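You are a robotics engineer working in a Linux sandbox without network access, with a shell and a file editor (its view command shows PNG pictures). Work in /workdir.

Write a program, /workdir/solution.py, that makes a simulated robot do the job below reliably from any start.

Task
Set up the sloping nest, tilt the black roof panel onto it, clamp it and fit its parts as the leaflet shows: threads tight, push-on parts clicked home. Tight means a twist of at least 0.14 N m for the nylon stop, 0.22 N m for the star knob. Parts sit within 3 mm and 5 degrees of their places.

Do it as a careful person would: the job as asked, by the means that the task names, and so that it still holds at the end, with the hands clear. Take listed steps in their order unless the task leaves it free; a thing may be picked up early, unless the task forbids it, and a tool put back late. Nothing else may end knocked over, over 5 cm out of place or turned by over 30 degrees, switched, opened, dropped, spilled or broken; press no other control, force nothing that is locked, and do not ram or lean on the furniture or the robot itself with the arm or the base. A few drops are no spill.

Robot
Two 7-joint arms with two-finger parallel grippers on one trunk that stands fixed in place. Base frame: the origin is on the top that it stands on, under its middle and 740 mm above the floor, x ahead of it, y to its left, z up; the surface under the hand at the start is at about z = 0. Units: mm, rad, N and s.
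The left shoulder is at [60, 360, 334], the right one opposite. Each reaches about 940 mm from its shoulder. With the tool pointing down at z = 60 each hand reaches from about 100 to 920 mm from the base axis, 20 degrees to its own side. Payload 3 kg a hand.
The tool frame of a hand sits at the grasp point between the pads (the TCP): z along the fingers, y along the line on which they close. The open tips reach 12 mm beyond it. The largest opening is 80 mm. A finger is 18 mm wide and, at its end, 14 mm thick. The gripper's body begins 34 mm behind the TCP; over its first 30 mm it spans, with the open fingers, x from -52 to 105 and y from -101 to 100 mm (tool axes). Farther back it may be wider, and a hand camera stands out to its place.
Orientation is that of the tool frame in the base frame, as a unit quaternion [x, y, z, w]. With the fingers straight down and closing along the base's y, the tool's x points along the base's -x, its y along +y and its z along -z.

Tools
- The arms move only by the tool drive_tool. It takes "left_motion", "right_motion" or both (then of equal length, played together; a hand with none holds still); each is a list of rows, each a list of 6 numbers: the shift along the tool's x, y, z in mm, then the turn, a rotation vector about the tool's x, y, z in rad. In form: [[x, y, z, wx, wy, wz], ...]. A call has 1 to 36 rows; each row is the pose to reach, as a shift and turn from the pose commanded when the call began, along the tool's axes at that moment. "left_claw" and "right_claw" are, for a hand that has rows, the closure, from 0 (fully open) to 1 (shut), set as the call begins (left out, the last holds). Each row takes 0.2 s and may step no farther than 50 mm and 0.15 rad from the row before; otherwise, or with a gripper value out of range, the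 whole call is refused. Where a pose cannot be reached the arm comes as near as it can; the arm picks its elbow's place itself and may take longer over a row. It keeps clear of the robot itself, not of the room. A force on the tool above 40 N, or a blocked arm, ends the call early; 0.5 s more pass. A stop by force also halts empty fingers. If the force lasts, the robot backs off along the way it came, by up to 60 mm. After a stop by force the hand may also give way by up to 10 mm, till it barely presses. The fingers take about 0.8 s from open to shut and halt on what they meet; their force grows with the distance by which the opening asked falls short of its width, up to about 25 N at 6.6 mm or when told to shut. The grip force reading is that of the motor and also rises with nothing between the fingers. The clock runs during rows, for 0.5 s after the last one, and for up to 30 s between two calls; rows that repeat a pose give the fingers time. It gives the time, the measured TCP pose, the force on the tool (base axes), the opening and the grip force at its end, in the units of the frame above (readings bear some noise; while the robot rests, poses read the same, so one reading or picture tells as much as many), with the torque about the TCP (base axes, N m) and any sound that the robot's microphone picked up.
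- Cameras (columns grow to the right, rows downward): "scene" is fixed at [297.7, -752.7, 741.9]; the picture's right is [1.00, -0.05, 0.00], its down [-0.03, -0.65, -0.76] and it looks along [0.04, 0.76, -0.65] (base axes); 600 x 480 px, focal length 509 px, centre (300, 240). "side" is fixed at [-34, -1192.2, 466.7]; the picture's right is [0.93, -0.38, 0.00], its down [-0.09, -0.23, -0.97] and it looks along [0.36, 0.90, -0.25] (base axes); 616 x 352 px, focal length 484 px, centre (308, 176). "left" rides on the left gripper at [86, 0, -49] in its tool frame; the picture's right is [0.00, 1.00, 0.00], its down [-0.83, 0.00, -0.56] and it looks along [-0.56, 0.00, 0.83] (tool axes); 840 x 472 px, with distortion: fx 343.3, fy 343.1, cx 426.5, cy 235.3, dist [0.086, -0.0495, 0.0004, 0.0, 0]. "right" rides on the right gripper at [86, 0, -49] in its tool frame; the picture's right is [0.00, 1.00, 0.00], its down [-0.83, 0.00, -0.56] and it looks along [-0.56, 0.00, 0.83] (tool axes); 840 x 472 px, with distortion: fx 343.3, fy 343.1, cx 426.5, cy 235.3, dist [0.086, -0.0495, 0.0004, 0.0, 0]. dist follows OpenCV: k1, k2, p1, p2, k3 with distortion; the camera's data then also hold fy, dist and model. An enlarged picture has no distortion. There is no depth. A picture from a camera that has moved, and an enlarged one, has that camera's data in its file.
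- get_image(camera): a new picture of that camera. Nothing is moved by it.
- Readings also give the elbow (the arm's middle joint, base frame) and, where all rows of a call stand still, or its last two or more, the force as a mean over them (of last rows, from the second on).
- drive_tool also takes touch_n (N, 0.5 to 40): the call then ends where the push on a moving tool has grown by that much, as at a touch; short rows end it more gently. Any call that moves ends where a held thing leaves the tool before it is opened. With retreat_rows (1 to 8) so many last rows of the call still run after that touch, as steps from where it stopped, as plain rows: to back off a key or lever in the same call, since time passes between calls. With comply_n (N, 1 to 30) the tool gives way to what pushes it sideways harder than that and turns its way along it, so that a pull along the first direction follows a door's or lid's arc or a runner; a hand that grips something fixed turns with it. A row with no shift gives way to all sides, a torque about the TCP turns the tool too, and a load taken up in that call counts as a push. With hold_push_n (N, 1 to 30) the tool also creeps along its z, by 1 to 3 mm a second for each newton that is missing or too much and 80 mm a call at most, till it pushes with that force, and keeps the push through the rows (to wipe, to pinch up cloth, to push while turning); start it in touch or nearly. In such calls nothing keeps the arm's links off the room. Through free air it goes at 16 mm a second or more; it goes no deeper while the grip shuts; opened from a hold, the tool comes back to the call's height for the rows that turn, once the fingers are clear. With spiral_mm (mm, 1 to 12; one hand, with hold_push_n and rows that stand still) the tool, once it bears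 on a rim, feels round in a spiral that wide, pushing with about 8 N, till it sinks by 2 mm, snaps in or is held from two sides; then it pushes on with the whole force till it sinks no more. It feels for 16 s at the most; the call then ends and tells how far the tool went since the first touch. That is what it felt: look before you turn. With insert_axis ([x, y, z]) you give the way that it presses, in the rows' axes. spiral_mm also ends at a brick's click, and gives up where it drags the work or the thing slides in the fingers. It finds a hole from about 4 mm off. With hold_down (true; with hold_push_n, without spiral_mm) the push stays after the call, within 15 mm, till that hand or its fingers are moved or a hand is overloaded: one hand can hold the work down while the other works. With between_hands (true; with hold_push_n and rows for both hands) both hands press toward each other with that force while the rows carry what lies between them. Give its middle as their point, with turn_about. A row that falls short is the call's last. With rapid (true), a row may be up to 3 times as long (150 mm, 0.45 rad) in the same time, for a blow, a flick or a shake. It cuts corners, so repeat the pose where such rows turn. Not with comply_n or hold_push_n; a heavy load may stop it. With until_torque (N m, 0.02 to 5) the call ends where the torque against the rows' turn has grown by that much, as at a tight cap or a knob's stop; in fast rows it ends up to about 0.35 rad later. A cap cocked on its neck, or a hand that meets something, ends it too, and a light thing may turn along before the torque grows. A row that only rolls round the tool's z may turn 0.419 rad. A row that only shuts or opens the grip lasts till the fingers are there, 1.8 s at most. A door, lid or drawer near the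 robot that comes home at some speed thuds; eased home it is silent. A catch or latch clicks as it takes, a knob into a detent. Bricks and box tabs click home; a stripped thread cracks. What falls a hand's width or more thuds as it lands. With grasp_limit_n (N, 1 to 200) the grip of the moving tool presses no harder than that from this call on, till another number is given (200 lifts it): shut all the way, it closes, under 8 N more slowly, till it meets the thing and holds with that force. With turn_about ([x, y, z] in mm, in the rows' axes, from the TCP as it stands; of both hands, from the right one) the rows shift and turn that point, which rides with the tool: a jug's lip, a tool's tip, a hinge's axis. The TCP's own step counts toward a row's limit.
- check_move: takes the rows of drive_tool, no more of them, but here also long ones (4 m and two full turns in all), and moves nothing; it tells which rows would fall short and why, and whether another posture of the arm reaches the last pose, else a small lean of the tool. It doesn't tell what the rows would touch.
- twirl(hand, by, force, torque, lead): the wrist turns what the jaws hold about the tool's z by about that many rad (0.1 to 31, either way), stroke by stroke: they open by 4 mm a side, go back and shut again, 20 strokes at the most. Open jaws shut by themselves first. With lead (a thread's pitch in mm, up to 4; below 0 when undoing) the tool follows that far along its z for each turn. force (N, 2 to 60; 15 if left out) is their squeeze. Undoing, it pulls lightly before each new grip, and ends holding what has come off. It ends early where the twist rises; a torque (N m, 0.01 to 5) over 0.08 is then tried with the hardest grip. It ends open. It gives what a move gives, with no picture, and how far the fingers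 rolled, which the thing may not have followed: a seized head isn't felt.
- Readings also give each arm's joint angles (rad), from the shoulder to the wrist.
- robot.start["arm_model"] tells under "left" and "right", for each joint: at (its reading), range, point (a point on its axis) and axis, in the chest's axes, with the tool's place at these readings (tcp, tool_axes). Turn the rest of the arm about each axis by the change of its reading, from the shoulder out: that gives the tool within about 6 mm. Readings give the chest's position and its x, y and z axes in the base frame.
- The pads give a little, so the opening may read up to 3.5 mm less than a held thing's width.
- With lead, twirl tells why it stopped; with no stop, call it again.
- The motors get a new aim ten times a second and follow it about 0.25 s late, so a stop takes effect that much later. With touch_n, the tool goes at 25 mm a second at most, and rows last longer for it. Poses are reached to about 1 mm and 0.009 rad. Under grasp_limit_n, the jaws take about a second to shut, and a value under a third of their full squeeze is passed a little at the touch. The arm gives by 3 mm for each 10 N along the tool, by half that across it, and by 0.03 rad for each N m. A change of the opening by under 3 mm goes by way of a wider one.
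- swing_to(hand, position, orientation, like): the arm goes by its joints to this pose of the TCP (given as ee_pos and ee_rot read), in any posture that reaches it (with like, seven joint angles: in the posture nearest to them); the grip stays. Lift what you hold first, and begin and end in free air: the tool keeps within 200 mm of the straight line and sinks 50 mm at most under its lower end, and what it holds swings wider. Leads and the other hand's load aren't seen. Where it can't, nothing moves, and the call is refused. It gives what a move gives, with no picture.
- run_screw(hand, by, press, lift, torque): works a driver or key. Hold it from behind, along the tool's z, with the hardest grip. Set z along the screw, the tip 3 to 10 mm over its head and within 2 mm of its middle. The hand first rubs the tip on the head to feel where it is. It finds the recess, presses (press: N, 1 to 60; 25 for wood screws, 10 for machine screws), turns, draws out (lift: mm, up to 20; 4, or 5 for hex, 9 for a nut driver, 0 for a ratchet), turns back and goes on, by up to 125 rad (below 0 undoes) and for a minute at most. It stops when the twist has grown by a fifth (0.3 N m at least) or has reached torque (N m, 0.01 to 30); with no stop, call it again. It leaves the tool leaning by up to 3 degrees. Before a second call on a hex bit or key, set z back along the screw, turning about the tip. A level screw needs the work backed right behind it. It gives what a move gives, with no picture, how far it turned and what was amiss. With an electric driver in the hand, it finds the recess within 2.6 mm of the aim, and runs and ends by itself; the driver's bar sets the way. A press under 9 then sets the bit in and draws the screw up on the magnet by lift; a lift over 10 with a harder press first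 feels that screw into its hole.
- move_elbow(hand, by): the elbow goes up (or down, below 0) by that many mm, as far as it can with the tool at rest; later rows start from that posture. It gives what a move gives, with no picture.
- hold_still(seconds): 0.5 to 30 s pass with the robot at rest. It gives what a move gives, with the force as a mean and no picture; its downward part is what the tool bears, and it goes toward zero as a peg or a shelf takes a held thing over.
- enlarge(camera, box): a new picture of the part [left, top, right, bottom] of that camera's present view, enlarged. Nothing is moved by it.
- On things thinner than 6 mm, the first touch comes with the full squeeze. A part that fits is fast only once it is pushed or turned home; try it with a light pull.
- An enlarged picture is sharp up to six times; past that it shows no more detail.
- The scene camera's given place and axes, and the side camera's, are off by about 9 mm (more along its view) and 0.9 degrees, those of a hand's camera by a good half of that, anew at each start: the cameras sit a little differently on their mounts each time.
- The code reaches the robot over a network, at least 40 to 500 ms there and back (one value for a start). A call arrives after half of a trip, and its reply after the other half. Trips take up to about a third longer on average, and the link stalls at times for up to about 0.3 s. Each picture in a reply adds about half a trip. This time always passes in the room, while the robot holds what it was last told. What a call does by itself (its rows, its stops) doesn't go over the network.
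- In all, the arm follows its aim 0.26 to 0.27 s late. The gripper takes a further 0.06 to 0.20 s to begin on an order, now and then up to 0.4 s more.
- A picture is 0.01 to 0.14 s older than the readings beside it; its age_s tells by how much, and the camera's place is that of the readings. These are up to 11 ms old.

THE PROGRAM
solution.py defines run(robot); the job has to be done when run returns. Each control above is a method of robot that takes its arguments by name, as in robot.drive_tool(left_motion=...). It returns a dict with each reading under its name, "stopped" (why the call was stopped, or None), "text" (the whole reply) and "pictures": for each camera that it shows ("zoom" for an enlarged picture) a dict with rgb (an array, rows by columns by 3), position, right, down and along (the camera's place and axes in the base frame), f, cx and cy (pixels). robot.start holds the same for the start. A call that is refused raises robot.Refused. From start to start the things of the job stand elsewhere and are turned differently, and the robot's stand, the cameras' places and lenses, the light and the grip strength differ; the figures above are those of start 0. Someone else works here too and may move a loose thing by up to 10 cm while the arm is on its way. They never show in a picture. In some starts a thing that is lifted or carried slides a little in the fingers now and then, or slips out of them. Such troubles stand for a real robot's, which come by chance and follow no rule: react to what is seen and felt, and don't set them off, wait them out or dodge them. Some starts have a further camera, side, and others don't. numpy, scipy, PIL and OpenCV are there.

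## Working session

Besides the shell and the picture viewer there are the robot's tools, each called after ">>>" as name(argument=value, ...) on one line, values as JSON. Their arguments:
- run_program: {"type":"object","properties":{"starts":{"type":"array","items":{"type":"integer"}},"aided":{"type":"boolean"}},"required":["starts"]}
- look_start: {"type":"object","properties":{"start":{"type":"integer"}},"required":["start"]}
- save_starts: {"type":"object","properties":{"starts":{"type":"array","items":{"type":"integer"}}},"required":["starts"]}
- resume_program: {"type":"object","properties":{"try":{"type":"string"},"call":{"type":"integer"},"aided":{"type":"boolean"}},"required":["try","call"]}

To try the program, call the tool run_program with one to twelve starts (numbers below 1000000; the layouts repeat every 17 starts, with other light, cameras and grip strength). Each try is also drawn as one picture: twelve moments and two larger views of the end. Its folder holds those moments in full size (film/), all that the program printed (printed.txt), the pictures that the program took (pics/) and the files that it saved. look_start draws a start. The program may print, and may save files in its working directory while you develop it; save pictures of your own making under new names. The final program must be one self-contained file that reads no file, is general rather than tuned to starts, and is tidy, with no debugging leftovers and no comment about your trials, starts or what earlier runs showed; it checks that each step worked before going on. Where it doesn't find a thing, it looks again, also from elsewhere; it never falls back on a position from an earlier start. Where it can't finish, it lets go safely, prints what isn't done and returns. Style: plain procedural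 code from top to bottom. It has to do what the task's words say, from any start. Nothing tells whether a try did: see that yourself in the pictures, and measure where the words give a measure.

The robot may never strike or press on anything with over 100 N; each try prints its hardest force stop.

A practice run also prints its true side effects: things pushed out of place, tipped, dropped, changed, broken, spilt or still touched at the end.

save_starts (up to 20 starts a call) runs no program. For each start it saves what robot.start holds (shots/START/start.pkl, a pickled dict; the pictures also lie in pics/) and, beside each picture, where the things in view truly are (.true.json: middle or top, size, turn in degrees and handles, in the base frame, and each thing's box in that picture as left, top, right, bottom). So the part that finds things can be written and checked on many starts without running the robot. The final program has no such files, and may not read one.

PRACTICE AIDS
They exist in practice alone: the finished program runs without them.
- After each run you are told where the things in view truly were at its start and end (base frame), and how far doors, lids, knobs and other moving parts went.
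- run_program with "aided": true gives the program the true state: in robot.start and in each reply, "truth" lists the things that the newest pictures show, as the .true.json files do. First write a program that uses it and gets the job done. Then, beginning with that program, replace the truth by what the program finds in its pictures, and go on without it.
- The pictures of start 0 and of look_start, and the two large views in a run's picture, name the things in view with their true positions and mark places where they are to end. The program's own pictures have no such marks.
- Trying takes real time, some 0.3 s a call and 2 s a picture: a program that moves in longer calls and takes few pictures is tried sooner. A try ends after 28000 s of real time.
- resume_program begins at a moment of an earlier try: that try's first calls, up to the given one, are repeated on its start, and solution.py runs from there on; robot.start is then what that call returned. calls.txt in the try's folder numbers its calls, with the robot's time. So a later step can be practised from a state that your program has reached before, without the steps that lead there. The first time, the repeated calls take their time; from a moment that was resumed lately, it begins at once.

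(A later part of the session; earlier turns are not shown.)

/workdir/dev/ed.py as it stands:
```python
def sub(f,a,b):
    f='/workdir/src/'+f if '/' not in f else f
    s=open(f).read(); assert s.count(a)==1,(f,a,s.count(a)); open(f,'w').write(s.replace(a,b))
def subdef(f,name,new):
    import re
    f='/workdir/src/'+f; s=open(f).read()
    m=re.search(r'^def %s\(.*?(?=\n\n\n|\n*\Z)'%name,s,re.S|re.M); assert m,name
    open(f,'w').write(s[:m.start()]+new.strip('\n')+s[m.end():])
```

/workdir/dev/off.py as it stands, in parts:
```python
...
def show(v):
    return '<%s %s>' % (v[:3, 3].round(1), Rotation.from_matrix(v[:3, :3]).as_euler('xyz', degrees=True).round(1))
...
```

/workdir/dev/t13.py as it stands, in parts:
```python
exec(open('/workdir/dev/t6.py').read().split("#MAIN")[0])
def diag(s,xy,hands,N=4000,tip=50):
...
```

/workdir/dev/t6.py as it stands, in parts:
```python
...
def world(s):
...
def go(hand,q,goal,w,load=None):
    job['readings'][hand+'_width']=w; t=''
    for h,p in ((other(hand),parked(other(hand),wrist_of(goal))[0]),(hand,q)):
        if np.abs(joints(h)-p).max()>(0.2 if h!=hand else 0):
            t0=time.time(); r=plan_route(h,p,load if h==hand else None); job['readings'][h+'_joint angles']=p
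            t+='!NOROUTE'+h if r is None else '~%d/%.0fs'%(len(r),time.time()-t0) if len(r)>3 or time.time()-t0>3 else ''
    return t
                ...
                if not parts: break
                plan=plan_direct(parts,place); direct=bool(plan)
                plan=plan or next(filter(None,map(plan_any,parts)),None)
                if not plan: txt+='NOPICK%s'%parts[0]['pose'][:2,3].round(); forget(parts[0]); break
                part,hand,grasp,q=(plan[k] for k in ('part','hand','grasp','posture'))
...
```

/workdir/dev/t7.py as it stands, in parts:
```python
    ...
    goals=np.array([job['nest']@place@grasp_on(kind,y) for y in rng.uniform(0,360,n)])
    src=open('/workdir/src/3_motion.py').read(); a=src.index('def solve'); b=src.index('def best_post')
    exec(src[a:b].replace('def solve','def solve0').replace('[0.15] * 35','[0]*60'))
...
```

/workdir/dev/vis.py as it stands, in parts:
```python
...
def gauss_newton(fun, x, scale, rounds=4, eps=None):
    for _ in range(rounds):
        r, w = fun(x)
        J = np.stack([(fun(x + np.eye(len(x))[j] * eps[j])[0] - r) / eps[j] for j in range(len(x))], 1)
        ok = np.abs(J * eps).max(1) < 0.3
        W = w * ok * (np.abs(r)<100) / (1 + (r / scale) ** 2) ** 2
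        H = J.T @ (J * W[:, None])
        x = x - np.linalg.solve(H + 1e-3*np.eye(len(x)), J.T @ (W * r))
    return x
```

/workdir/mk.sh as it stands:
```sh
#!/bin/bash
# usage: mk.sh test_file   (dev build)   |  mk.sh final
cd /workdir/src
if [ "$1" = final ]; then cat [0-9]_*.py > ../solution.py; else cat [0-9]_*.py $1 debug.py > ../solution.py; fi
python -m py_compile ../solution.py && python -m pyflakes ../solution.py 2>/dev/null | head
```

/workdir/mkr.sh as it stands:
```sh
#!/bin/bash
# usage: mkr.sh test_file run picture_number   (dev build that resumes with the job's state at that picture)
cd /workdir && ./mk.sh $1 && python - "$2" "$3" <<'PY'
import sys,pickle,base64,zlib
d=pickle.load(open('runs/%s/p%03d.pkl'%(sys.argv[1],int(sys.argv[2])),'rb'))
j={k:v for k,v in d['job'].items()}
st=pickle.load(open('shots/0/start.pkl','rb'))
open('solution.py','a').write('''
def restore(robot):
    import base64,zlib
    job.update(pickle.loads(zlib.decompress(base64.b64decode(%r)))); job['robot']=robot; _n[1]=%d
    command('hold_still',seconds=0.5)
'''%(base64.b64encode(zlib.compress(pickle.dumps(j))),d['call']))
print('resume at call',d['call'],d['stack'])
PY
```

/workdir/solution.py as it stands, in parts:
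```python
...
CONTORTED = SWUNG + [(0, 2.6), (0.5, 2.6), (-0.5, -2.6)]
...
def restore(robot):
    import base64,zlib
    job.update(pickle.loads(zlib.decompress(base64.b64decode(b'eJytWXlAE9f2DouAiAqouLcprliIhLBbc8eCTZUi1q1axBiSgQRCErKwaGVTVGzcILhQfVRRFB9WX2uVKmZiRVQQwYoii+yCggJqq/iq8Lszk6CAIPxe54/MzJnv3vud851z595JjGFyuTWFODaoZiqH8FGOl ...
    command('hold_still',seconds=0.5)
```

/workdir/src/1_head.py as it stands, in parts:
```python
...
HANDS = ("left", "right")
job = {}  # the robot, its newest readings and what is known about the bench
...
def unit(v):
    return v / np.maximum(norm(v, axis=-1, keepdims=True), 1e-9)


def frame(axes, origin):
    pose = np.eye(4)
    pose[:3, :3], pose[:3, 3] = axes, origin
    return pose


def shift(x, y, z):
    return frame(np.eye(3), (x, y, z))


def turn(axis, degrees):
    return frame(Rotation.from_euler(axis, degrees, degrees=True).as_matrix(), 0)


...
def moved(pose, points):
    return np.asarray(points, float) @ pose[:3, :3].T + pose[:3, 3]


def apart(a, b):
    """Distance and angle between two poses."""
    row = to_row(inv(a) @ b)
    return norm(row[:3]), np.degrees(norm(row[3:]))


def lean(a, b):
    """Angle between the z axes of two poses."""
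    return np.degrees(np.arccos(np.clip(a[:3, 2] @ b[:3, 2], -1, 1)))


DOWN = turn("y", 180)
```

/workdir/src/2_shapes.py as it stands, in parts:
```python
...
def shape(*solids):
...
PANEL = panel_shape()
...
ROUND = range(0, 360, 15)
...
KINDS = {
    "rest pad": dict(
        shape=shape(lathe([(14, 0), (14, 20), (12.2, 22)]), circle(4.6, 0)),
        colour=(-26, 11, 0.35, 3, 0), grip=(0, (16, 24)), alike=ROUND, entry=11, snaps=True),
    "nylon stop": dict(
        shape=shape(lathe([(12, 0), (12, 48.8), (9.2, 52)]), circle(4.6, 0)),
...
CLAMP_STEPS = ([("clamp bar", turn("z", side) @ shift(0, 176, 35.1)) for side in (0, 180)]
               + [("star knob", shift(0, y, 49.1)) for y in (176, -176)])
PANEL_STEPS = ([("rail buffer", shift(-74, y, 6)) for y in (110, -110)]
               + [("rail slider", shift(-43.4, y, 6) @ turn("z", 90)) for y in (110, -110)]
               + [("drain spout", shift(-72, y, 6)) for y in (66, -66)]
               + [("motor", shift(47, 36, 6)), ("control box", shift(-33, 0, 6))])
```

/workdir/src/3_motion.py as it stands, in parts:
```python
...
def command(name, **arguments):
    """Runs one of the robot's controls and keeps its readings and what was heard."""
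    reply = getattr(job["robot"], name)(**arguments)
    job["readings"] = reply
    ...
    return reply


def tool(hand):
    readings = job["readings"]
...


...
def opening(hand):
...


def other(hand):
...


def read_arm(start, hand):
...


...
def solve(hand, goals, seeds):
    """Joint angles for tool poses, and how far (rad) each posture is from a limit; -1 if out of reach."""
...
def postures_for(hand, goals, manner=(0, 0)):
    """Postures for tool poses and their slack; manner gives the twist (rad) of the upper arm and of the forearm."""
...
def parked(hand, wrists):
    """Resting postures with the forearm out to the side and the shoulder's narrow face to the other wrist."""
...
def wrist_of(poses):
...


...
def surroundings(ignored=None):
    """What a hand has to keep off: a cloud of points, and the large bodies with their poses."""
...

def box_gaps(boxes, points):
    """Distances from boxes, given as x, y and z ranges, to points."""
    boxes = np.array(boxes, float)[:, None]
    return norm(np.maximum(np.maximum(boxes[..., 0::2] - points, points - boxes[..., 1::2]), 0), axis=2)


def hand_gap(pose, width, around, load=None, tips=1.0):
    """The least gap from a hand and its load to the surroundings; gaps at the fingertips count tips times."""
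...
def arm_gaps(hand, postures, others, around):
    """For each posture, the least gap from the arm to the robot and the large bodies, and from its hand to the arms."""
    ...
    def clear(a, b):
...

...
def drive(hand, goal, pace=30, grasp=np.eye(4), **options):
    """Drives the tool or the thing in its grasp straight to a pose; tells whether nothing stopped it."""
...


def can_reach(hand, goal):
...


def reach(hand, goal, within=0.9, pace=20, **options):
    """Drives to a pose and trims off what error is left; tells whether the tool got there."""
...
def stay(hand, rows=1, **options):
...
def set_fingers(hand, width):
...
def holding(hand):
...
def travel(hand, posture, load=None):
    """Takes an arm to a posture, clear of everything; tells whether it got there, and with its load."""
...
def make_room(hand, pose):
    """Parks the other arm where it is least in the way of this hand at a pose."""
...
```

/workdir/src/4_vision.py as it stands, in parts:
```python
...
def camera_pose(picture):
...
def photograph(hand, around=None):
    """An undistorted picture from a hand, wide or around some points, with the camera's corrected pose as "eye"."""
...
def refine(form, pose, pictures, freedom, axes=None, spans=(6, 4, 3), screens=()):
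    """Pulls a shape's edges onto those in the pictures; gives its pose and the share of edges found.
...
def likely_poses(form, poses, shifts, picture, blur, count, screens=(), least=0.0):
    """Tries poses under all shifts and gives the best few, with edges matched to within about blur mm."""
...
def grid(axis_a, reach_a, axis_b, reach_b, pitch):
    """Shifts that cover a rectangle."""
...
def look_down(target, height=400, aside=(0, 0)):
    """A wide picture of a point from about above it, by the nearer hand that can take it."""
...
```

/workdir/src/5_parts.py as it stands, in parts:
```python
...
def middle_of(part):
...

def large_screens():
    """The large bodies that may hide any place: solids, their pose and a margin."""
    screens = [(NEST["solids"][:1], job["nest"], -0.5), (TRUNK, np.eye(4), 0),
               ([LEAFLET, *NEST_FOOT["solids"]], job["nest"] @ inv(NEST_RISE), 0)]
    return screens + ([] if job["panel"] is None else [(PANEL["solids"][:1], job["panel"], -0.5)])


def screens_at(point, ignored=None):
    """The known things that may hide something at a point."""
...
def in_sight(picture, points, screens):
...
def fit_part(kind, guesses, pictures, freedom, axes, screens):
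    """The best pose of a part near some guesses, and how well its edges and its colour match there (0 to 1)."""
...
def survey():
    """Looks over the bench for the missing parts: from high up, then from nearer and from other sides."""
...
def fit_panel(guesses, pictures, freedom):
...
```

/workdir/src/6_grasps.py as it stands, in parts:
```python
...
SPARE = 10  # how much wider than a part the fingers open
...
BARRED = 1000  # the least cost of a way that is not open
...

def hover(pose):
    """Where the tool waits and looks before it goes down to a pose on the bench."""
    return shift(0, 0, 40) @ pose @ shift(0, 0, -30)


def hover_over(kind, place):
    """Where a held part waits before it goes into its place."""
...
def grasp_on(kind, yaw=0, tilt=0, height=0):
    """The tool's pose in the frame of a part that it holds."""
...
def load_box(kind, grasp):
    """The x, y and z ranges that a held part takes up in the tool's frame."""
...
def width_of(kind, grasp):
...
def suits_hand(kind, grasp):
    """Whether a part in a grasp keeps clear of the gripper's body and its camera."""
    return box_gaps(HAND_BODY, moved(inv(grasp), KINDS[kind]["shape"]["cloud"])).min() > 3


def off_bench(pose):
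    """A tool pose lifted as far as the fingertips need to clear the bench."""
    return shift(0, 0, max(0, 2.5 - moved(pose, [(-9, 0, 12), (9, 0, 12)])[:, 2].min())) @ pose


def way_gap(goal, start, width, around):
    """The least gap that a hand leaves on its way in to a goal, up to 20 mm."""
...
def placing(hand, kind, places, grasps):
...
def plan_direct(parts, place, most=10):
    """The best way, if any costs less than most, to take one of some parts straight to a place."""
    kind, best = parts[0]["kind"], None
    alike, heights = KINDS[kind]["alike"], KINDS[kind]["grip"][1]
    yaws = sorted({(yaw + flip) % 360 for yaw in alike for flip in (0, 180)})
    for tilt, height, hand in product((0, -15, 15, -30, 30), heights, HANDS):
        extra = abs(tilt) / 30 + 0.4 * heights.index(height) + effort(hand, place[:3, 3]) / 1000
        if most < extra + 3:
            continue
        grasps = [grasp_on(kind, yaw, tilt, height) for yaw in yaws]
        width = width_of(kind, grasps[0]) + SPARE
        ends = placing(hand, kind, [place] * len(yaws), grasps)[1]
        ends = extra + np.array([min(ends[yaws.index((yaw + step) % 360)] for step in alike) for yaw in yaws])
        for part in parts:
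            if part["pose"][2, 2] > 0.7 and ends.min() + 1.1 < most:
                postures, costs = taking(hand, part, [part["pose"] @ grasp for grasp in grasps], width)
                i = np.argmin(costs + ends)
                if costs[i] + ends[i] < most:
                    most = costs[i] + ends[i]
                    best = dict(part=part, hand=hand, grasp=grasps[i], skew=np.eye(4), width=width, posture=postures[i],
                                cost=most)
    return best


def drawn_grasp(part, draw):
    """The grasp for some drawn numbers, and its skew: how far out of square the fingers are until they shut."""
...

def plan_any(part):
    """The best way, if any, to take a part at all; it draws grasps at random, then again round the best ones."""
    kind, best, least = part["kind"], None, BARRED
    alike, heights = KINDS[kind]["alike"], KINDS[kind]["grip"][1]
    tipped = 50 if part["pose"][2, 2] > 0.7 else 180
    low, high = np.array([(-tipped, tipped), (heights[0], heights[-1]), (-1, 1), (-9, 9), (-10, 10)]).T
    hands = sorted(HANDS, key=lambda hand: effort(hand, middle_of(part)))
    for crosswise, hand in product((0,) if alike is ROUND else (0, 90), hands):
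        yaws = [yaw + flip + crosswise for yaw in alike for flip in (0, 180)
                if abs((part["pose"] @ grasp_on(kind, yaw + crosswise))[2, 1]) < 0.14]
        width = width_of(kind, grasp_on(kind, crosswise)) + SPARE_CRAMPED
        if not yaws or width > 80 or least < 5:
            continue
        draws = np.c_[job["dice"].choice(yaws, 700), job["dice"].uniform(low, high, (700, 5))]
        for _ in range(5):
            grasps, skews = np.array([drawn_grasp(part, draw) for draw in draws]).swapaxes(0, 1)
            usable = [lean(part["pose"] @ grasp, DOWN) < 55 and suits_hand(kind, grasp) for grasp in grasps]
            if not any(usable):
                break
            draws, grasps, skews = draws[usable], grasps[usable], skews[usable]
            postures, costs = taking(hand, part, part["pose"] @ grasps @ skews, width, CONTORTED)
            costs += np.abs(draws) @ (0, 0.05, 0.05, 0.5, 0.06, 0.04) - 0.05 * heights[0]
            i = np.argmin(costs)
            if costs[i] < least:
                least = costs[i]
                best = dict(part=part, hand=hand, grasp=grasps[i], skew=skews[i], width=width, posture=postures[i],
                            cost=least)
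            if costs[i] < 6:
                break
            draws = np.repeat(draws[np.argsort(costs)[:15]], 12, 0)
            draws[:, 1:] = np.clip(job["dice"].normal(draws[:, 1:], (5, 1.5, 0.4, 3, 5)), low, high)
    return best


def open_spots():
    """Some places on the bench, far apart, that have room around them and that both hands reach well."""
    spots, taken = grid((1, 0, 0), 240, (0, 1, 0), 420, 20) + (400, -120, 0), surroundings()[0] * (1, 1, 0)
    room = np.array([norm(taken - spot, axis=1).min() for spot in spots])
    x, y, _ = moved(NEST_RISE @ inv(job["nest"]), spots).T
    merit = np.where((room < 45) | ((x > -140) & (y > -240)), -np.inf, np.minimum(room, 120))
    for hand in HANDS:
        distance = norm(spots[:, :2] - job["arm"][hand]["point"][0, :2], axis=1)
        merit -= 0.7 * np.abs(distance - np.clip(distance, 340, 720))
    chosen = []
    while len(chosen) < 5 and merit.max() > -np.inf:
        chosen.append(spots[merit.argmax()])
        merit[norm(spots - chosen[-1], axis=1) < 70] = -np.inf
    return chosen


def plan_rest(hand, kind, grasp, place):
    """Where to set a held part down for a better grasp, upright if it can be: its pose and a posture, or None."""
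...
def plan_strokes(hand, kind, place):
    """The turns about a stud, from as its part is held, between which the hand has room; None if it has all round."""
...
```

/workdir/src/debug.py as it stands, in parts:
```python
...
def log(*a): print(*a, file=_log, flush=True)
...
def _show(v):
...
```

```bash
cd /workdir && python - <<'E'
exec(open('/workdir/dev/ed.py').read())
subdef('3_motion.py','box_gaps','''
def box_gaps(boxes, points):
    """Distances from boxes, given as x, y and z ranges, to points; below 0 inside them."""
    boxes = np.array(boxes, float)[:, None]
    beyond = np.maximum(boxes[..., 0::2] - points, points - boxes[..., 1::2])
    return norm(np.maximum(beyond, 0), axis=2) + np.minimum(beyond.max(2), 0)
''')
f='6_grasps.py'
sub(f,'''        for _ in range(5):
            grasps, skews''','''        for _ in range(9):
            grasps, skews''')
sub(f,'''            draws = np.repeat(draws[np.argsort(costs)[:15]], 12, 0)
            draws[:, 1:] = np.clip(job["dice"].normal(draws[:, 1:], (5, 1.5, 0.4, 3, 5)), low, high)
''','''            draws = draws[np.argsort(costs)]
            best_of_each_yaw = np.sort(np.unique(draws[:, 0], return_index=True)[1])
            draws = np.repeat(np.r_[draws[:8], draws[best_of_each_yaw[:14]]], 8, 0)
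            scatter = np.outer(np.arange(len(draws)) % 8 / 5, (5, 1.5, 0.4, 3, 5))
            draws[:, 1:] = np.clip(job["dice"].normal(draws[:, 1:], scatter), low, high)
''')
E
(python dev/t6.py 7 14 > /tmp/a.txt 2>&1 & python dev/t6.py 1 10 > /tmp/b.txt 2>&1; wait); cat /tmp/a.txt /tmp/b.txt
```

```text
7 [380. 200.] pad:R13>[ 500 -220]L pad:R29>[ 500 -220]R pad:NOPICK[202. 414.] sto:R15[0,60] kno:L15(7) spo:R30f 86s
14 [380. 200.] pad:R30(8) pad:L2(9)f~4/1s>[440 -80]R sto:R15[0,60] bar:R(8) buf:R30~4/1s 60s
1 [380. 200.] pad:L(9)f>[ 400 -140]R pad:R4>[ 620 -140]R sto:R15[0,60] bar:L30(8) spo:~4/1sR32>[ 320 -140]R15 93s
10 [380. 100.] bar:R30(8) bar:L30>[ 521 -240]R15 buf:R30~4/1s 40s
```

```bash
cd /workdir && cat > /tmp/q.py <<'E'
exec(open('/workdir/dev/t6.py').read().split("#MAIN")[0])
world(7); part=min(job['loose'],key=lambda p:norm(p['pose'][:2,3]-(202,414))); kind=part['kind']
job['loose']=[p for p in job['loose'] if p is part or p['kind']!=kind]; around=surroundings(part)
hand=sys.argv[1]; rng=np.random.default_rng(1)
low, high = np.array([(-1000,1000),(-65, 65), (16, 26), (-1, 1), (-15, 15), (-1, 1)]).T
def ev(draws,manner):
    grasps, skews = np.array([drawn_grasp(part, draw) for draw in draws]).swapaxes(0, 1)
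    goals=part['pose']@grasps@skews; hov=np.array([hover(g) for g in goals])
    gaps=np.array([way_gap(g,h,34,around) for g,h in zip(goals,hov)])
    q,s=postures_for(hand,hov,manner); f,s2=solve(hand,goals,q); o=parked(other(hand),wrist_of(goals))
    room=np.minimum(arm_gaps(hand,q,o,around),arm_gaps(hand,f,o,around))
    return np.c_[gaps,room/2,50*np.minimum(s,s2)],goals,q
for manner in CONTORTED:
    d=rng.uniform(low,high,(500,6))
    for it in range(12):
        m,g,q=ev(d,manner); o=np.argsort(-m.min(1)); b=(m[o[0]],d[o[0]],g[o[0]][:3,2],q[o[0]])
        d=np.repeat(d[o[:20]],8,0); d=np.clip(rng.normal(d,np.outer(np.arange(160)%8/5,(8,5,1.5,.4,3,0))),low,high)
    b[1][0]%=360
    print(hand,manner,b[0].round(1),b[1].round(),*b[2:],flush=True)
E
(python /tmp/q.py left > /tmp/a.txt 2>&1 & python /tmp/q.py right > /tmp/b.txt 2>&1; wait); cat /tmp/a.txt /tmp/b.txt
```

```text
left (0, 0) [-3.3 -2.3  6.7] [266.  47.  21.   1. -15.  -1.] [-0.68  0.33 -0.66] [ 0.    0.05  0.02  2.9  -0.37  1.02  0.16]
left (0.7, 0) [ 0.  11.8  0.7] [104. -36.  26.   0.  14.   0.] [-0.61  0.11 -0.79] [-0.96 -0.2   0.92  3.02 -0.02  0.89 -3.09]
left (1.3, 0) [-2.  10.1 -1.8] [ 64. -41.  26.  -1.   3.   1.] [-0.56  0.36 -0.75] [-1.13 -0.97  1.76  2.97  0.84  1.16  2.11]
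left (-0.7, 0) [-2.3 11.6  1.7] [284.  36.  26.   1.  -8.   1.] [-0.6 -0.  -0.8] [ 0.43 -0.15 -0.71  3.   -0.3   0.93  0.2 ]
left (0, 2.6) [2.1 2.8 3.9] [ 72. -11.  23.  -1.  12.   0.] [-0.11  0.26 -0.96] [ 0.35  0.1  -0.01  2.94  2.51 -0.36  0.6 ]
left (0.5, 2.6) [3.4 7.7 4.4] [149.  -7.  22.  -1. -10.  -1.] [ 0.07 -0.2  -0.98] [-2.18  0.31  1.61  2.93  2.75 -0.29  0.85]
left (-0.5, -2.6) [ 4.7 10.7  4.6] [150.  -9.  26.  -1.  -9.   1.] [ 0.04 -0.22 -0.97] [-0.44  0.06 -0.51  2.94 -2.56 -0.36 -0.49]
right (0, 0) [ 1.5  6.5 29.8] [ 78. -32.  25.   0.  13.  -1.] [-0.46  0.34 -0.82] [ 1.21  0.97  0.11  1.29  0.7   0.8  -2.07]
right (0.7, 0) [ 1.5 13.3 22.8] [ 79. -30.  22.  -0.  12.  -0.] [-0.44  0.3  -0.85] [ 0.8   1.15  0.72  1.28 -0.13  0.74 -1.67]
right (1.3, 0) [ 1.9  3.6 16.7] [116.  -7.  21.   1.  15.   1.] [-0.2   0.19 -0.96] [ 0.71  1.35  1.09  1.19 -0.97  1.01 -1.84]
right (-0.7, 0) [ 1.5  3.8 26.8] [ 79. -29.  22.  -1.  14.   0.] [-0.41  0.34 -0.85] [ 1.63  1.05 -0.53  1.26  1.23  1.02 -2.21]
right (0, 2.6) [-17.5 -11.   30.4] [227.  65.  22.   0. -10.  -0.] [-0.53  0.74 -0.42] [1.09 0.95 0.19 1.49 1.62 0.75 0.69]
right (0.5, 2.6) [-39.3  -3.2  30.5] [ 10. -33.  23.   1. -15.  -0.] [-0.34  0.48 -0.81] [ 1.03  0.95  0.39  1.48  0.49  0.43 -1.02]
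right (-0.5, -2.6) [-40.5 -24.    1.9] [211.  61.  23.   1.  -9.   1.] [-0.29  0.83 -0.48] [ 0.68  1.38  0.71  1.19 -2.11 -0.33 -2.25]
```

```bash
cd /workdir && python - <<'E'
exec(open('/workdir/dev/ed.py').read())
f='6_grasps.py'
sub(f,"(heights[0], heights[-1]), (-1, 1), (-9, 9), (-10, 10)]","(heights[0], heights[-1] + 2), (-1, 1), (-12, 12), (-10, 10)]")
E
cat > /tmp/q.py <<'E'
exec(open('/workdir/dev/t6.py').read().split("#MAIN")[0])
world(7); part=min(job['loose'],key=lambda p:norm(p['pose'][:2,3]-eval(sys.argv[1]))); kind=part['kind']
job['loose']=[p for p in job['loose'] if p is part or p['kind']!=kind]
for k in range(4):
    t=time.time(); p=plan_any(part)
    if p:
        g=part['pose']@p['grasp']@p['skew']; print(p['hand'],round(p['cost'],1),show(p['grasp']),show(p['skew']),p['posture'],round(way_gap(g,hover(g),34,surroundings(part)),1),go(p['hand'],p['posture'],g,34),round(time.time()-t))
        for h in HANDS: job['readings'][h+'_joint angles']=parked(h,(900,0,0))[0]
    else: print(None)
E
(python /tmp/q.py 202,414 > /tmp/a.txt 2>&1 & python /tmp/q.py 174,298 > /tmp/b.txt 2>&1; wait); cat /tmp/a.txt /tmp/b.txt
```

```text
left 13.1 <[-0.2 -0.2 24.1] [180.   11.3  45. ]> <[0. 0. 0.] [-8.7  0.  -4.1]> [-0.28  0.12 -0.57  2.88 -2.62 -0.41 -0.51] 1.5  6
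None
None
None
right 5.9 <[ 2.1 -3.7 22.9] [180.   31.8 -60. ]> <[0. 0. 0.] [ 8.3  0.  -6.5]> [ 0.82  0.7   0.58  2.13  0.25 -0.1  -1.22] 5.1  5
right 5.8 <[ 1.7 -2.9 25.9] [180.   31.8 -60. ]> <[0. 0. 0.] [10.7  0.  -8.4]> [ 0.85  0.69  0.51  2.16 -0.04 -0.17 -0.97] 6.6  5
right 5.9 <[ 0.7 -1.1 24.5] [180.   31.1 -60. ]> <[0. 0. 0.] [ 8.9  0.  -9.7]> [ 0.84  0.69  0.55  2.13  0.16 -0.11 -1.18] 4.8  6
right 5.2 <[ 0.7 -1.2 25.4] [180.   32.3 -60. ]> <[0. 0. 0.] [ 7.4  0.  -7. ]> [ 0.82  0.7   0.6   2.11  0.39 -0.08 -1.36] 6.6  4
```

```bash
cd /workdir && python - <<'E'
exec(open('/workdir/dev/ed.py').read())
f='6_grasps.py'
sub(f,"def plan_any(part):","def plan_any(part, rounds):")
sub(f,"for _ in range(9):","for _ in range(rounds):")
sub(f,'''def open_spots():''','''def plan_pick(parts, place):
    """How to take one of some parts: straight to its place if that can be done, or else to be set down first."""
    plans = (plan_any(part, rounds) for rounds in (6, 30, 30) for part in parts)
    return plan_direct(parts, place) or next(filter(None, plans), None)


def open_spots():''')
sub(f,'''width=width, posture=postures[i],
                                cost=most)''','''width=width, posture=postures[i],
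                                direct=True, cost=most)''')
sub(f,'''                            cost=least)''','''                            direct=False, cost=least)''')
sub('/workdir/dev/t6.py','''                plan=plan_direct(parts,place); direct=bool(plan)
                plan=plan or next(filter(None,map(plan_any,parts)),None)
''','''                plan=plan_pick(parts,place); direct=plan and plan['direct']
''')
E
sed -i 's/plan_any(part)/plan_any(part,30)/; s/range(4)/range(3)/; s/^for k in/job["dice"]=np.random.default_rng(int(sys.argv[2]))\nfor k in/' /tmp/q.py
(python /tmp/q.py 202,414 1 > /tmp/a.txt 2>&1 & python /tmp/q.py 202,414 2 > /tmp/b.txt 2>&1; wait); cat /tmp/a.txt /tmp/b.txt
```

```text
right 10.5 <[ 4.7 -1.3 26. ] [180.  -24.3 165. ]> <[0. 0. 0.] [-6.3 -0.  10. ]> [ 0.91  1.1   0.59  1.2  -0.15  0.85  1.77] 2.0  27
left 12.9 <[-3.7 -2.2 21.2] [180.    5.6  30. ]> <[0. 0. 0.] [12.  0.  7.]> [ 0.    0.1   0.09  2.89  2.73 -0.36  0.86] 1.6  25
left 10.3 <[-0.  -0.  25.5] [180.   11.8  60. ]> <[0. 0. 0.] [-6.4  0.   7.6]> [-0.31  0.11 -0.56  2.89 -2.61 -0.41 -0.48] 2.7  26
None
left 12.6 <[-4.2 -1.1 20.4] [180.    7.4  15. ]> <[0. 0. 0.] [12.   0.  -0.3]> [ 0.04  0.11  0.09  2.89  2.69 -0.37  0.8 ] 1.6  26
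right 10.7 <[ 3.9 -2.2 25.7] [180.  -24.4 150. ]> <[0. 0. 0.] [-0.8  0.  -2.5]> [ 0.91  1.09  0.59  1.23 -0.14  0.82  1.79] 1.7  27
```

```bash
cd /workdir && rm src/8_init.py && cat > src/7_handling.py <<'E'
# ---------------------------------------------------------------- taking and carrying a part

def forget(part):
    job["loose"] = [known for known in job["loose"] if known is not part]


def confirm(part, picture):
    """Corrects a loose part's pose from a near picture; tells whether it may still be there."""
    form, screens = KINDS[part["kind"]]["shape"], screens_at(middle_of(part), part)
    if in_sight(picture, moved(part["pose"], form["cloud"]), screens).mean() < 0.3:
        return True
    pivot = frame(ground(middle_of(part))[:3, :3], middle_of(part))
    spin = 0 if KINDS[part["kind"]]["alike"] is ROUND and abs(lean(part["pose"], pivot) - 90) > 80 else 15
    poses = [pivot @ turn("z", angle) @ inv(pivot) @ part["pose"] for angle in range(-spin, spin + 1, 3)]
    guesses = likely_poses(form, poses, grid(pivot[:3, 0], 8, pivot[:3, 1], 8, 0.8), picture, 0.8, 2, screens)
    pose, match = fit_part(part["kind"], guesses + [part["pose"]], [picture], (3, 3, 0.02, 0.02, 0.02, spin / 2 + 0.01),
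                           pivot, screens)
    if match > 0.45:
        part["pose"] = pose
    return match > 0.45


def pick(plan):
    """Takes a loose part as planned and lifts it; tells whether it is in the hand."""
    part, hand, aim = plan["part"], plan["hand"], plan["grasp"] @ plan["skew"]
    make_room(hand, part["pose"] @ aim)
    set_fingers(hand, plan["width"])
    if not travel(hand, plan["posture"]) or not can_reach(hand, part["pose"] @ aim):
        job["failed"].append((hand, part["pose"] @ aim))
        return False
    if confirm(part, photograph(hand)):
        goal = part["pose"] @ aim
        way_in = hover(goal)[:3, 3] - goal[:3, 3]
        reach(hand, hover(goal), 2)
        if (drive(hand, shift(*0.45 * way_in) @ goal, 5, touch_n=6) and drive(hand, goal, 5, touch_n=6)
                and reach(hand, goal, touch_n=6)):
            set_fingers(hand, 0)
        if not holding(hand):
            job["failed"].append((hand, goal))
        drive(hand, hover(goal), 10)
    forget(part)
    if not holding(hand):
        job["lost_at"] = middle_of(part)
    return holding(hand)


def in_hand(hand, kind, grasp):
    """The grasp on a held part, corrected by what the hand's camera shows."""
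    form, now = KINDS[kind]["shape"], tool(hand)
    expected = now @ inv(grasp)
    picture = photograph(hand, np.concatenate([moved(expected, form["cloud"]) + slid * now[:3, 2] for slid in (0, 25)]))
    poses = [now @ turn("y", tilt) @ inv(grasp) for tilt in range(-48, 49, 4)]
    guesses = likely_poses(form, poses, grid(now[:3, 0], 24, now[:3, 2], 24, 1) + 14 * now[:3, 2], picture, 0.7, 4)
    pose, match = fit_part(kind, guesses + [expected], [picture], (2, 0.5, 2, 0.5, 4, 0.5), now, [])
    if match < 0.45:
        return grasp
    if apart(pose, expected)[1] < 5:
        square = shift(*moved(pose - expected, form["middle"])) @ expected
        pose = refine(form, square, [picture], (2, 0.5, 2, 0.05, 0.05, 0.05), now)[0]
    sight = unit(moved(pose, form["middle"]) - picture["eye"][:3, 3])  # a small shift along it is mostly error
    return inv(shift(*-0.7 * sight * np.clip(moved(pose - expected, form["middle"]) @ sight, -2.5, 2.5)) @ pose) @ now


def carry(hand, kind, grasp, place):
    """Brings a held part over its place; gives the place turned as the part will go in, or None."""
    places = [place @ turn("z", step) for step in KINDS[kind]["alike"]]
    for _ in range(3):
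        postures, costs = placing(hand, kind, places, [grasp] * len(places))
        i = np.argmin(costs)
        if costs[i] >= BARRED:
            break
        make_room(hand, places[i] @ grasp)
        if travel(hand, postures[i], load_box(kind, grasp)) and can_reach(hand, places[i] @ grasp):
            return places[i]
        if not holding(hand):
            break
        job["failed"].append((hand, places[i] @ grasp))
    return None


def set_down(hand, kind, grasp, place):
    """Stands a held part on a free spot of the bench, from where it can be taken better; tells whether it did."""
    for _ in range(4):
        grasp = in_hand(hand, kind, grasp)
        rest, posture = plan_rest(hand, kind, grasp, place) or (None, None)
        if rest is None:
            break
        make_room(hand, rest @ grasp)
        arrived = travel(hand, posture, load_box(kind, grasp))
        goal = off_ground(rest @ grasp)
        if arrived and drive(hand, shift(0, 0, 25) @ goal, 5, touch_n=4):
            drive(hand, shift(0, 0, -6) @ goal, 2.5, touch_n=3)
        if not holding(hand):
            return False
        if arrived:
            set_fingers(hand, opening(hand) + 2 * SPARE)
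            drive(hand, hover(tool(hand)), 12)
            job["loose"].append(dict(kind=kind, pose=rest))
            return True
        job["failed"].append((hand, goal))
    raise RuntimeError(f"no spot was found to set the {kind} down")


# ---------------------------------------------------------------- fitting a part

def height_over(place, pose):
    return (inv(place) @ pose)[2, 3]


def clicked():
    return any("snap" in sound or "click" in sound for sound in job["heard"])


def insert(hand, kind, grasp, place):
    """Lowers a held part into its place and pushes it home; tells whether it went in."""
    spec, held = KINDS[kind], inv(grasp)
    axis, deep = (-held[:3, 2]).tolist(), spec["entry"] - 3.5 if "torque" in spec else 2.5
    job["heard"] = []
    if not reach(hand, place @ shift(0, 0, spec["entry"] + 4) @ grasp, 0.8, 5, touch_n=6):
        return False
    drive(hand, place @ shift(0, 0, -2) @ grasp, 2, touch_n=4)
    log('   h touch', _show(inv(place) @ tool(hand) @ held))
    for push in (dict(hold_push_n=10), dict(hold_push_n=18, spiral_mm=4), dict(hold_push_n=24)):
        if not holding(hand) or height_over(place, tool(hand) @ held) < -8:
            break
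        if "spiral_mm" not in push or height_over(place, tool(hand) @ held) > deep:
            stay(hand, 6, insert_axis=axis, **push)
            log('   h push', _show(inv(place) @ tool(hand) @ held))
        if clicked() if "snaps" in spec else height_over(place, tool(hand) @ held) < deep:
            return norm((inv(place) @ tool(hand) @ held)[:2, 3]) < 6
    return False


def tighten(hand, kind, place):
    """Screws down the part between the open fingers until it twice withstands its torque; tells whether it did."""
    across = (inv(place) @ tool(hand))[:2, 1]
    place = place @ turn("z", np.degrees(np.arctan2(-across[1], -across[0])))
    height, roll, withstood = KINDS[kind]["entry"] - 5, 0, 0
    stroke = plan_strokes(hand, kind, place @ shift(0, 0, height))
    first, last = stroke or (0, 720)
    for attempt in range(4400 // (last - first)):
        if stroke or attempt == 0:
            *passed, goal = [place @ shift(0, 0, height) @ turn("z", -angle) @ grasp_on(kind)
                             for angle in np.linspace(roll, first, abs(roll - first) // 90 + 2)[1:]]
            if not (all(drive(hand, pose, 45) for pose in passed) and reach(hand, goal, 1.2, 45)):
                break
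        reply = command("twirl", hand=hand, by=0.5 if withstood else float(np.radians(last - first)), force=20,
                        torque=KINDS[kind]["torque"], lead=1.25)
        height, roll = max(0, height_over(place, tool(hand) @ inv(grasp_on(kind)))), last
        log('   h twirl', _show(inv(place) @ tool(hand) @ inv(grasp_on(kind))))
        withstood = withstood + 1 if "rose to the torque" in reply["text"] else 0
        if withstood == 2 or "hold nothing" in reply["text"]:
            break
    return withstood == 2


def withdraw(hand, kind, place):
    """Draws the hand straight back from a place, and then up."""
    start = inv(place) @ tool(hand)
    drive(hand, place @ shift(0, 0, KINDS[kind]["entry"] + 4) @ start, 6)
    drive(hand, hover_over(kind, place) @ shift(0, 0, 10) @ start, 12)


def seen_at(part, pictures):
    """The pose in which some pictures show a part at or just over its place, or None."""
    kind, place = part["kind"], part["pose"]
    form, screens = KINDS[kind]["shape"], screens_at(middle_of(part), part)
    poses = [place @ turn("z", spin) for spin in (range(0, 60, 6) if kind == "star knob" else (0,))]
    guesses = likely_poses(form, poses, np.outer(np.arange(-1, 12, 0.5), place[:3, 2]), pictures[0], 0.8, 2, screens)
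    pose, match = fit_part(kind, guesses + [place], pictures, (0.5, 0.5, 3, 0.3, 0.3, 3), place, screens)
    log('   seen', kind, _show(inv(place) @ pose) if match else None, round(match, 2), job["heard"])
    return pose if match > 0.5 else None


def fasten(hand, kind, grasp, place):
    """Fastens the part that a hand holds over its place and lets go; tells whether it felt as it should."""
    for _ in range(3):
        seen = in_hand(hand, kind, grasp)
        log('   in hand', _show(grasp @ inv(seen)))
        if np.greater(apart(seen, grasp), (9, 15)).any():
            break
        if insert(hand, kind, seen, place):
            set_fingers(hand, width_of(kind, grasp) + SPARE)
            fast = "torque" not in KINDS[kind] or tighten(hand, kind, place)
            withdraw(hand, kind, place)
            return fast
        job["failed"].append((hand, place @ grasp))
        withdraw(hand, kind, place)
        if not holding(hand):
            break
    return False


def fit(kind, place):
    """Finds a part, brings it to its place, fastens it and sees that it sits there."""
    for _ in range(14):
        if job["lost_at"] is not None or not any(part["kind"] == kind for part in job["loose"]):
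            survey()
        parts = [part for part in job["loose"] if part["kind"] == kind]
        plan = parts and plan_pick(parts, place)
        if not plan:
            raise RuntimeError(f"a {kind} " + ("lies where no hand can take it" if parts else "was not found"))
        if not pick(plan):
            print('pick failed', kind)
            continue
        hand, grasp = plan["hand"], plan["grasp"]
        turned = carry(hand, kind, grasp, place) if plan["direct"] else None
        if turned is not None and fasten(hand, kind, grasp, turned):
            part = dict(kind=kind, pose=turned)
            pose = seen_at(part, [photograph(hand, moved(turned, KINDS[kind]["shape"]["cloud"]))])
            if pose is None or apart(pose, turned)[0] > 2: print('NOT SEEN', kind)
            job["fitted"].append(part)
            return
        if plan["direct"]: print('not fastened', kind, turned is not None, holding(hand))
        if not (holding(hand) and set_down(hand, kind, grasp, place)):
            job["lost_at"] = tool(hand)[:3, 3]
    raise RuntimeError(f"a {kind} could not be fitted")


E
cat > src/8_panel.py <<'E'
# ---------------------------------------------------------------- the panel

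PANEL_PLACE = shift(-0.7, 0, 27.8)
# One finger on the motor's dowel and one on the high edge: the firm hold that is nearest to the panel's middle.
PANEL_GRASP = shift(44, 19, 6.3) @ turn("y", 6) @ turn("z", -90) @ DOWN @ shift(0, 30.5, -12)
PANEL_WIDTH = 61


def view_panel():
    """Measures the panel's pose from two sides."""
    middle = job["panel"][:3, 3]
    pictures = [look_down(middle, 290, (-110, y)) for y in (70, -70)]
    pictures = [picture for picture in pictures if picture]
    pose, support = fit_panel([job["panel"]], pictures, (5, 5, 5, 2, 2, 2))
    print('panel', _show(inv(job["nest"]) @ pose), round(support, 2))
    if support < 0.5: raise RuntimeError('panel')
    job["panel"] = pose


def lift_panel(hand):
    """Takes hold of the panel and lifts it a little; tells whether it is in the hand."""
    goal = job["panel"] @ PANEL_GRASP
    make_room(hand, job["nest"] @ PANEL_PLACE @ PANEL_GRASP)
    set_fingers(hand, PANEL_WIDTH + SPARE)
    postures, slack = postures_for(hand, [hover(goal)])
    if slack[0] < 0 or not travel(hand, postures[0]):
        raise RuntimeError("the roof panel is out of reach")
    pose, support = fit_panel([job["panel"]], [photograph(hand)], (2, 2, 1, 0.3, 0.3, 1))
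    if support < 0.55 or not reach(hand, pose @ PANEL_GRASP @ shift(0, 0, -15), pace=5, touch_n=6):
        return False
    drive(hand, pose @ PANEL_GRASP @ shift(0, 0, 2), 1.5, touch_n=2.5)
    log('   panel touch', _show(inv(pose @ PANEL_GRASP) @ tool(hand)))
    if apart(tool(hand), pose @ PANEL_GRASP)[0] < 3.5:
        set_fingers(hand, 0)
    if abs(opening(hand) - PANEL_WIDTH) > 3:
        return False
    return drive(hand, pose @ shift(0, 0, 15), 3, PANEL_GRASP) and holding(hand)


def carry_panel(hand):
    """Turns and tilts the held panel beside the nest, then brings it over the pads; tells whether it got there."""
    start, nest = tool(hand) @ inv(PANEL_GRASP), job["nest"]
    aside = nest @ shift(60, 430, 80)
    way = [(frame(start[:3, :3], (*aside[:2, 3], 100)), 10), (aside, 18), (nest @ shift(60, 0, 80), 14),
           (nest @ shift(6, 0, 72), 10)]
    return all(drive(hand, pose, pace, PANEL_GRASP) and holding(hand) for pose, pace in way)


def lay_panel(hand):
    """Lowers the held panel between the clamp posts onto the pads and against the stops."""
    place, expected = job["nest"] @ PANEL_PLACE, tool(hand) @ inv(PANEL_GRASP)
    pose, support = fit_panel([expected], [photograph(hand, moved(expected, PANEL["cloud"]))], (2, 2, 2, 2, 2, 2))
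    log('   panel in hand', _show(inv(expected) @ pose), support)
    grasp = inv(pose) @ tool(hand) if support > 0.55 else PANEL_GRASP
    reach(hand, place @ shift(3, 0, 36) @ grasp, 0.7, 6)
    drive(hand, place @ shift(2.5, 0, 4), 3, grasp, touch_n=4)
    drive(hand, place @ shift(0.3, 0, 2), 1, grasp, touch_n=4)
    drive(hand, place @ shift(0, 0, -3), 1, grasp, touch_n=6)
    log('   panel down', _show(inv(place) @ tool(hand) @ inv(grasp)))


def place_panel():
    hand = "left"
    if not (lift_panel(hand) and carry_panel(hand)):
        raise RuntimeError('panel lost')
    lay_panel(hand)
    set_fingers(hand, PANEL_WIDTH + SPARE)
    drive(hand, hover(tool(hand)), 12)
    job["panel"] = job["nest"] @ PANEL_PLACE
    view_panel()


E
cat > src/9_run.py <<'E'
# ---------------------------------------------------------------- the job

def begin(robot):
    start = robot.start
    job.clear()
    job.update(robot=robot, readings=start, heard=[], nest=None, panel=None, loose=[], fitted=[], lost_at=None,
               grey={}, failed=[], dice=np.random.default_rng(0),
               arm={hand: read_arm(start, hand) for hand in HANDS},
               mount_error={hand: np.eye(4) for hand in HANDS})
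    job["mount"] = {hand: inv(tool(hand)) @ camera_pose(start["pictures"][hand]) for hand in HANDS}
    job["lens"] = {hand: dict(f=picture["f"], cx=picture["cx"], cy=picture["cy"], size=picture["rgb"].shape[1::-1])
                   for hand, picture in start["pictures"].items()}


E
python - <<'E'
exec(open('/workdir/dev/ed.py').read())
f='6_grasps.py'
subdef(f,'hover','''
def hover(pose):
    """Where the tool waits and looks before it goes down to a pose."""
    return shift(*40 * ground(pose[:3, 3])[:3, 2]) @ pose @ shift(0, 0, -30)
''')
subdef(f,'off_bench','''
def off_ground(pose):
    """A tool pose lifted as far as the fingertips need to clear the surface under them."""
    surface = ground(pose[:3, 3])
    lowest = moved(inv(surface) @ pose, [(-9, 0, 12), (9, 0, 12)])[:, 2].min()
    return shift(*surface[:3, 2] * max(0, 2.5 - lowest)) @ pose
''')
s=open('/workdir/src/'+f).read().replace('off_bench','off_ground'); open('/workdir/src/'+f,'w').write(s)
sub('5_parts.py','''def large_screens():''','''def surfaces():
    """What parts may lie on, the uppermost first: each surface's pose, and half its length and width."""
    panel = [] if job["panel"] is None else [(job["panel"] @ shift(0, 0, 4), (105, 160))]
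    return panel + [(job["nest"], (130, 204)), (shift(*job["nest"][:2, 3], 0), (440, 720))]


def ground(point):
    """The pose of the surface under a point."""
    for surface, extent in surfaces():
        *along, height = (point - surface[:3, 3]) @ surface[:3, :3]
        if height > 0 and (np.abs(along) < extent).all():
            break
    return surface


def large_screens():''')
E
cat > src/t_x.py <<'E'
TRACE=['fit_panel','plan_direct','plan_any','plan_strokes','confirm','discover']
def run(robot):
    restore(robot); job['lens']={h:dict(f=343,cx=426,cy=235,size=(840,472)) for h in HANDS}; job['lost_at']=None
    place_panel()
    for kind,place in CLAMP_STEPS: fit(kind,job['nest']@place)
    view_panel()
    for kind,place in PANEL_STEPS: fit(kind,job['panel']@place)
    view_panel()
    for hand in HANDS: make_room(hand,shift(900,0,0))
E
./mkr.sh t_x.py 014_start0 38
```

```text
resume at call 294 place_panel
```

>>> resume_program(try="014_start0", call=294)

```text
start 0: the program ran to its end; ended at 1582 s after 384 calls; force stops 0; side effects: none; picture: runs/016_start0/film.png
truly, at the start (base frame, mm): black roof panel middle [395.0, 405.0, 46.0], turned 0.0 degrees; clamp bar middle [194.0, -102.0, 7.0], turned -106.0 degrees; rail slider middle [413.0, -352.0, 18.0], turned -126.0 degrees; clamp bar middle [252.0, -316.0, 7.0], turned -80.0 degrees; rail slider middle [306.0, -306.0, 18.0], turned -101.0 degrees; rest pad middle [161.0, 163.0, 11.0], turned -95.0 degrees; rest pad middle [295.0, 133.0, 11.0], turned -78.0 degrees; rest pad middle [216.0, 150.0, 11.0], turned -64.0 degrees; rest pad middle [211.0, 50.0, 11.0], turned -63.0 degrees; nylon stop middle [205.0, -38.0, 26.0], turned -115.0 degrees; nylon stop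 middle [272.0, -118.0, 26.0], turned -94.0 degrees; star knob middle [319.0, -200.0, 15.0], turned -109.0 degrees; rail buffer middle [508.0, -207.0, 17.0], turned -67.0 degrees; drain spout middle [444.0, -216.0, 17.0], turned -80.0 degrees; star knob middle [206.0, -175.0, 15.0], turned -117.0 degrees; rail buffer middle [312.0, -256.0, 17.0], turned -61.0 degrees
truly, at the end (base frame, mm): black roof panel middle [410.0, 51.0, 145.0], turned -90.0 degrees; clamp bar middle [408.0, 225.0, 148.0], turned 90.0 degrees; rail slider middle [365.0, 161.0, 135.0], turned -90.0 degrees; clamp bar middle [408.0, -125.0, 148.0], turned -89.0 degrees; rail slider middle [365.0, -60.0, 135.0], turned 90.0 degrees; rest pad middle [473.0, -60.0, 157.0], turned -36.0 degrees; rest pad middle [369.0, -60.0, 97.0], turned 13.0 degrees; rest pad middle [473.0, 160.0, 157.0], turned 18.0 degrees; rest pad middle [369.0, 160.0, 97.0], turned -66.0 degrees; nylon stop middle [312.0, 120.0, 81.0], turned -104.0 degrees; nylon stop middle [312.0, -20.0, 81.0], turned -141.0 degrees; star knob middle [398.0, -126.0, 167.0], turned -108.0 degrees; rail buffer middle [340.0, 161.0, 119.0], turned -58.0 degrees; drain spout middle [342.0, -15.0, 120.0], turned 50.0 degrees; star knob middle [398.0, 226.0, 167.0], turned 1.0 degrees; rail buffer middle [340.0, -59.0, 119.0], turned -170.0 degrees
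panel <[-0.2  0.1 27.4] [ 0.   0.1 -0.1]> 0.92
panel <[-0.2  0.  27.5] [ 0.   0.1 -0. ]> 0.92
panel <[-0.4  0.9 27.5] [ 0.  0. -0.]> 0.93
```

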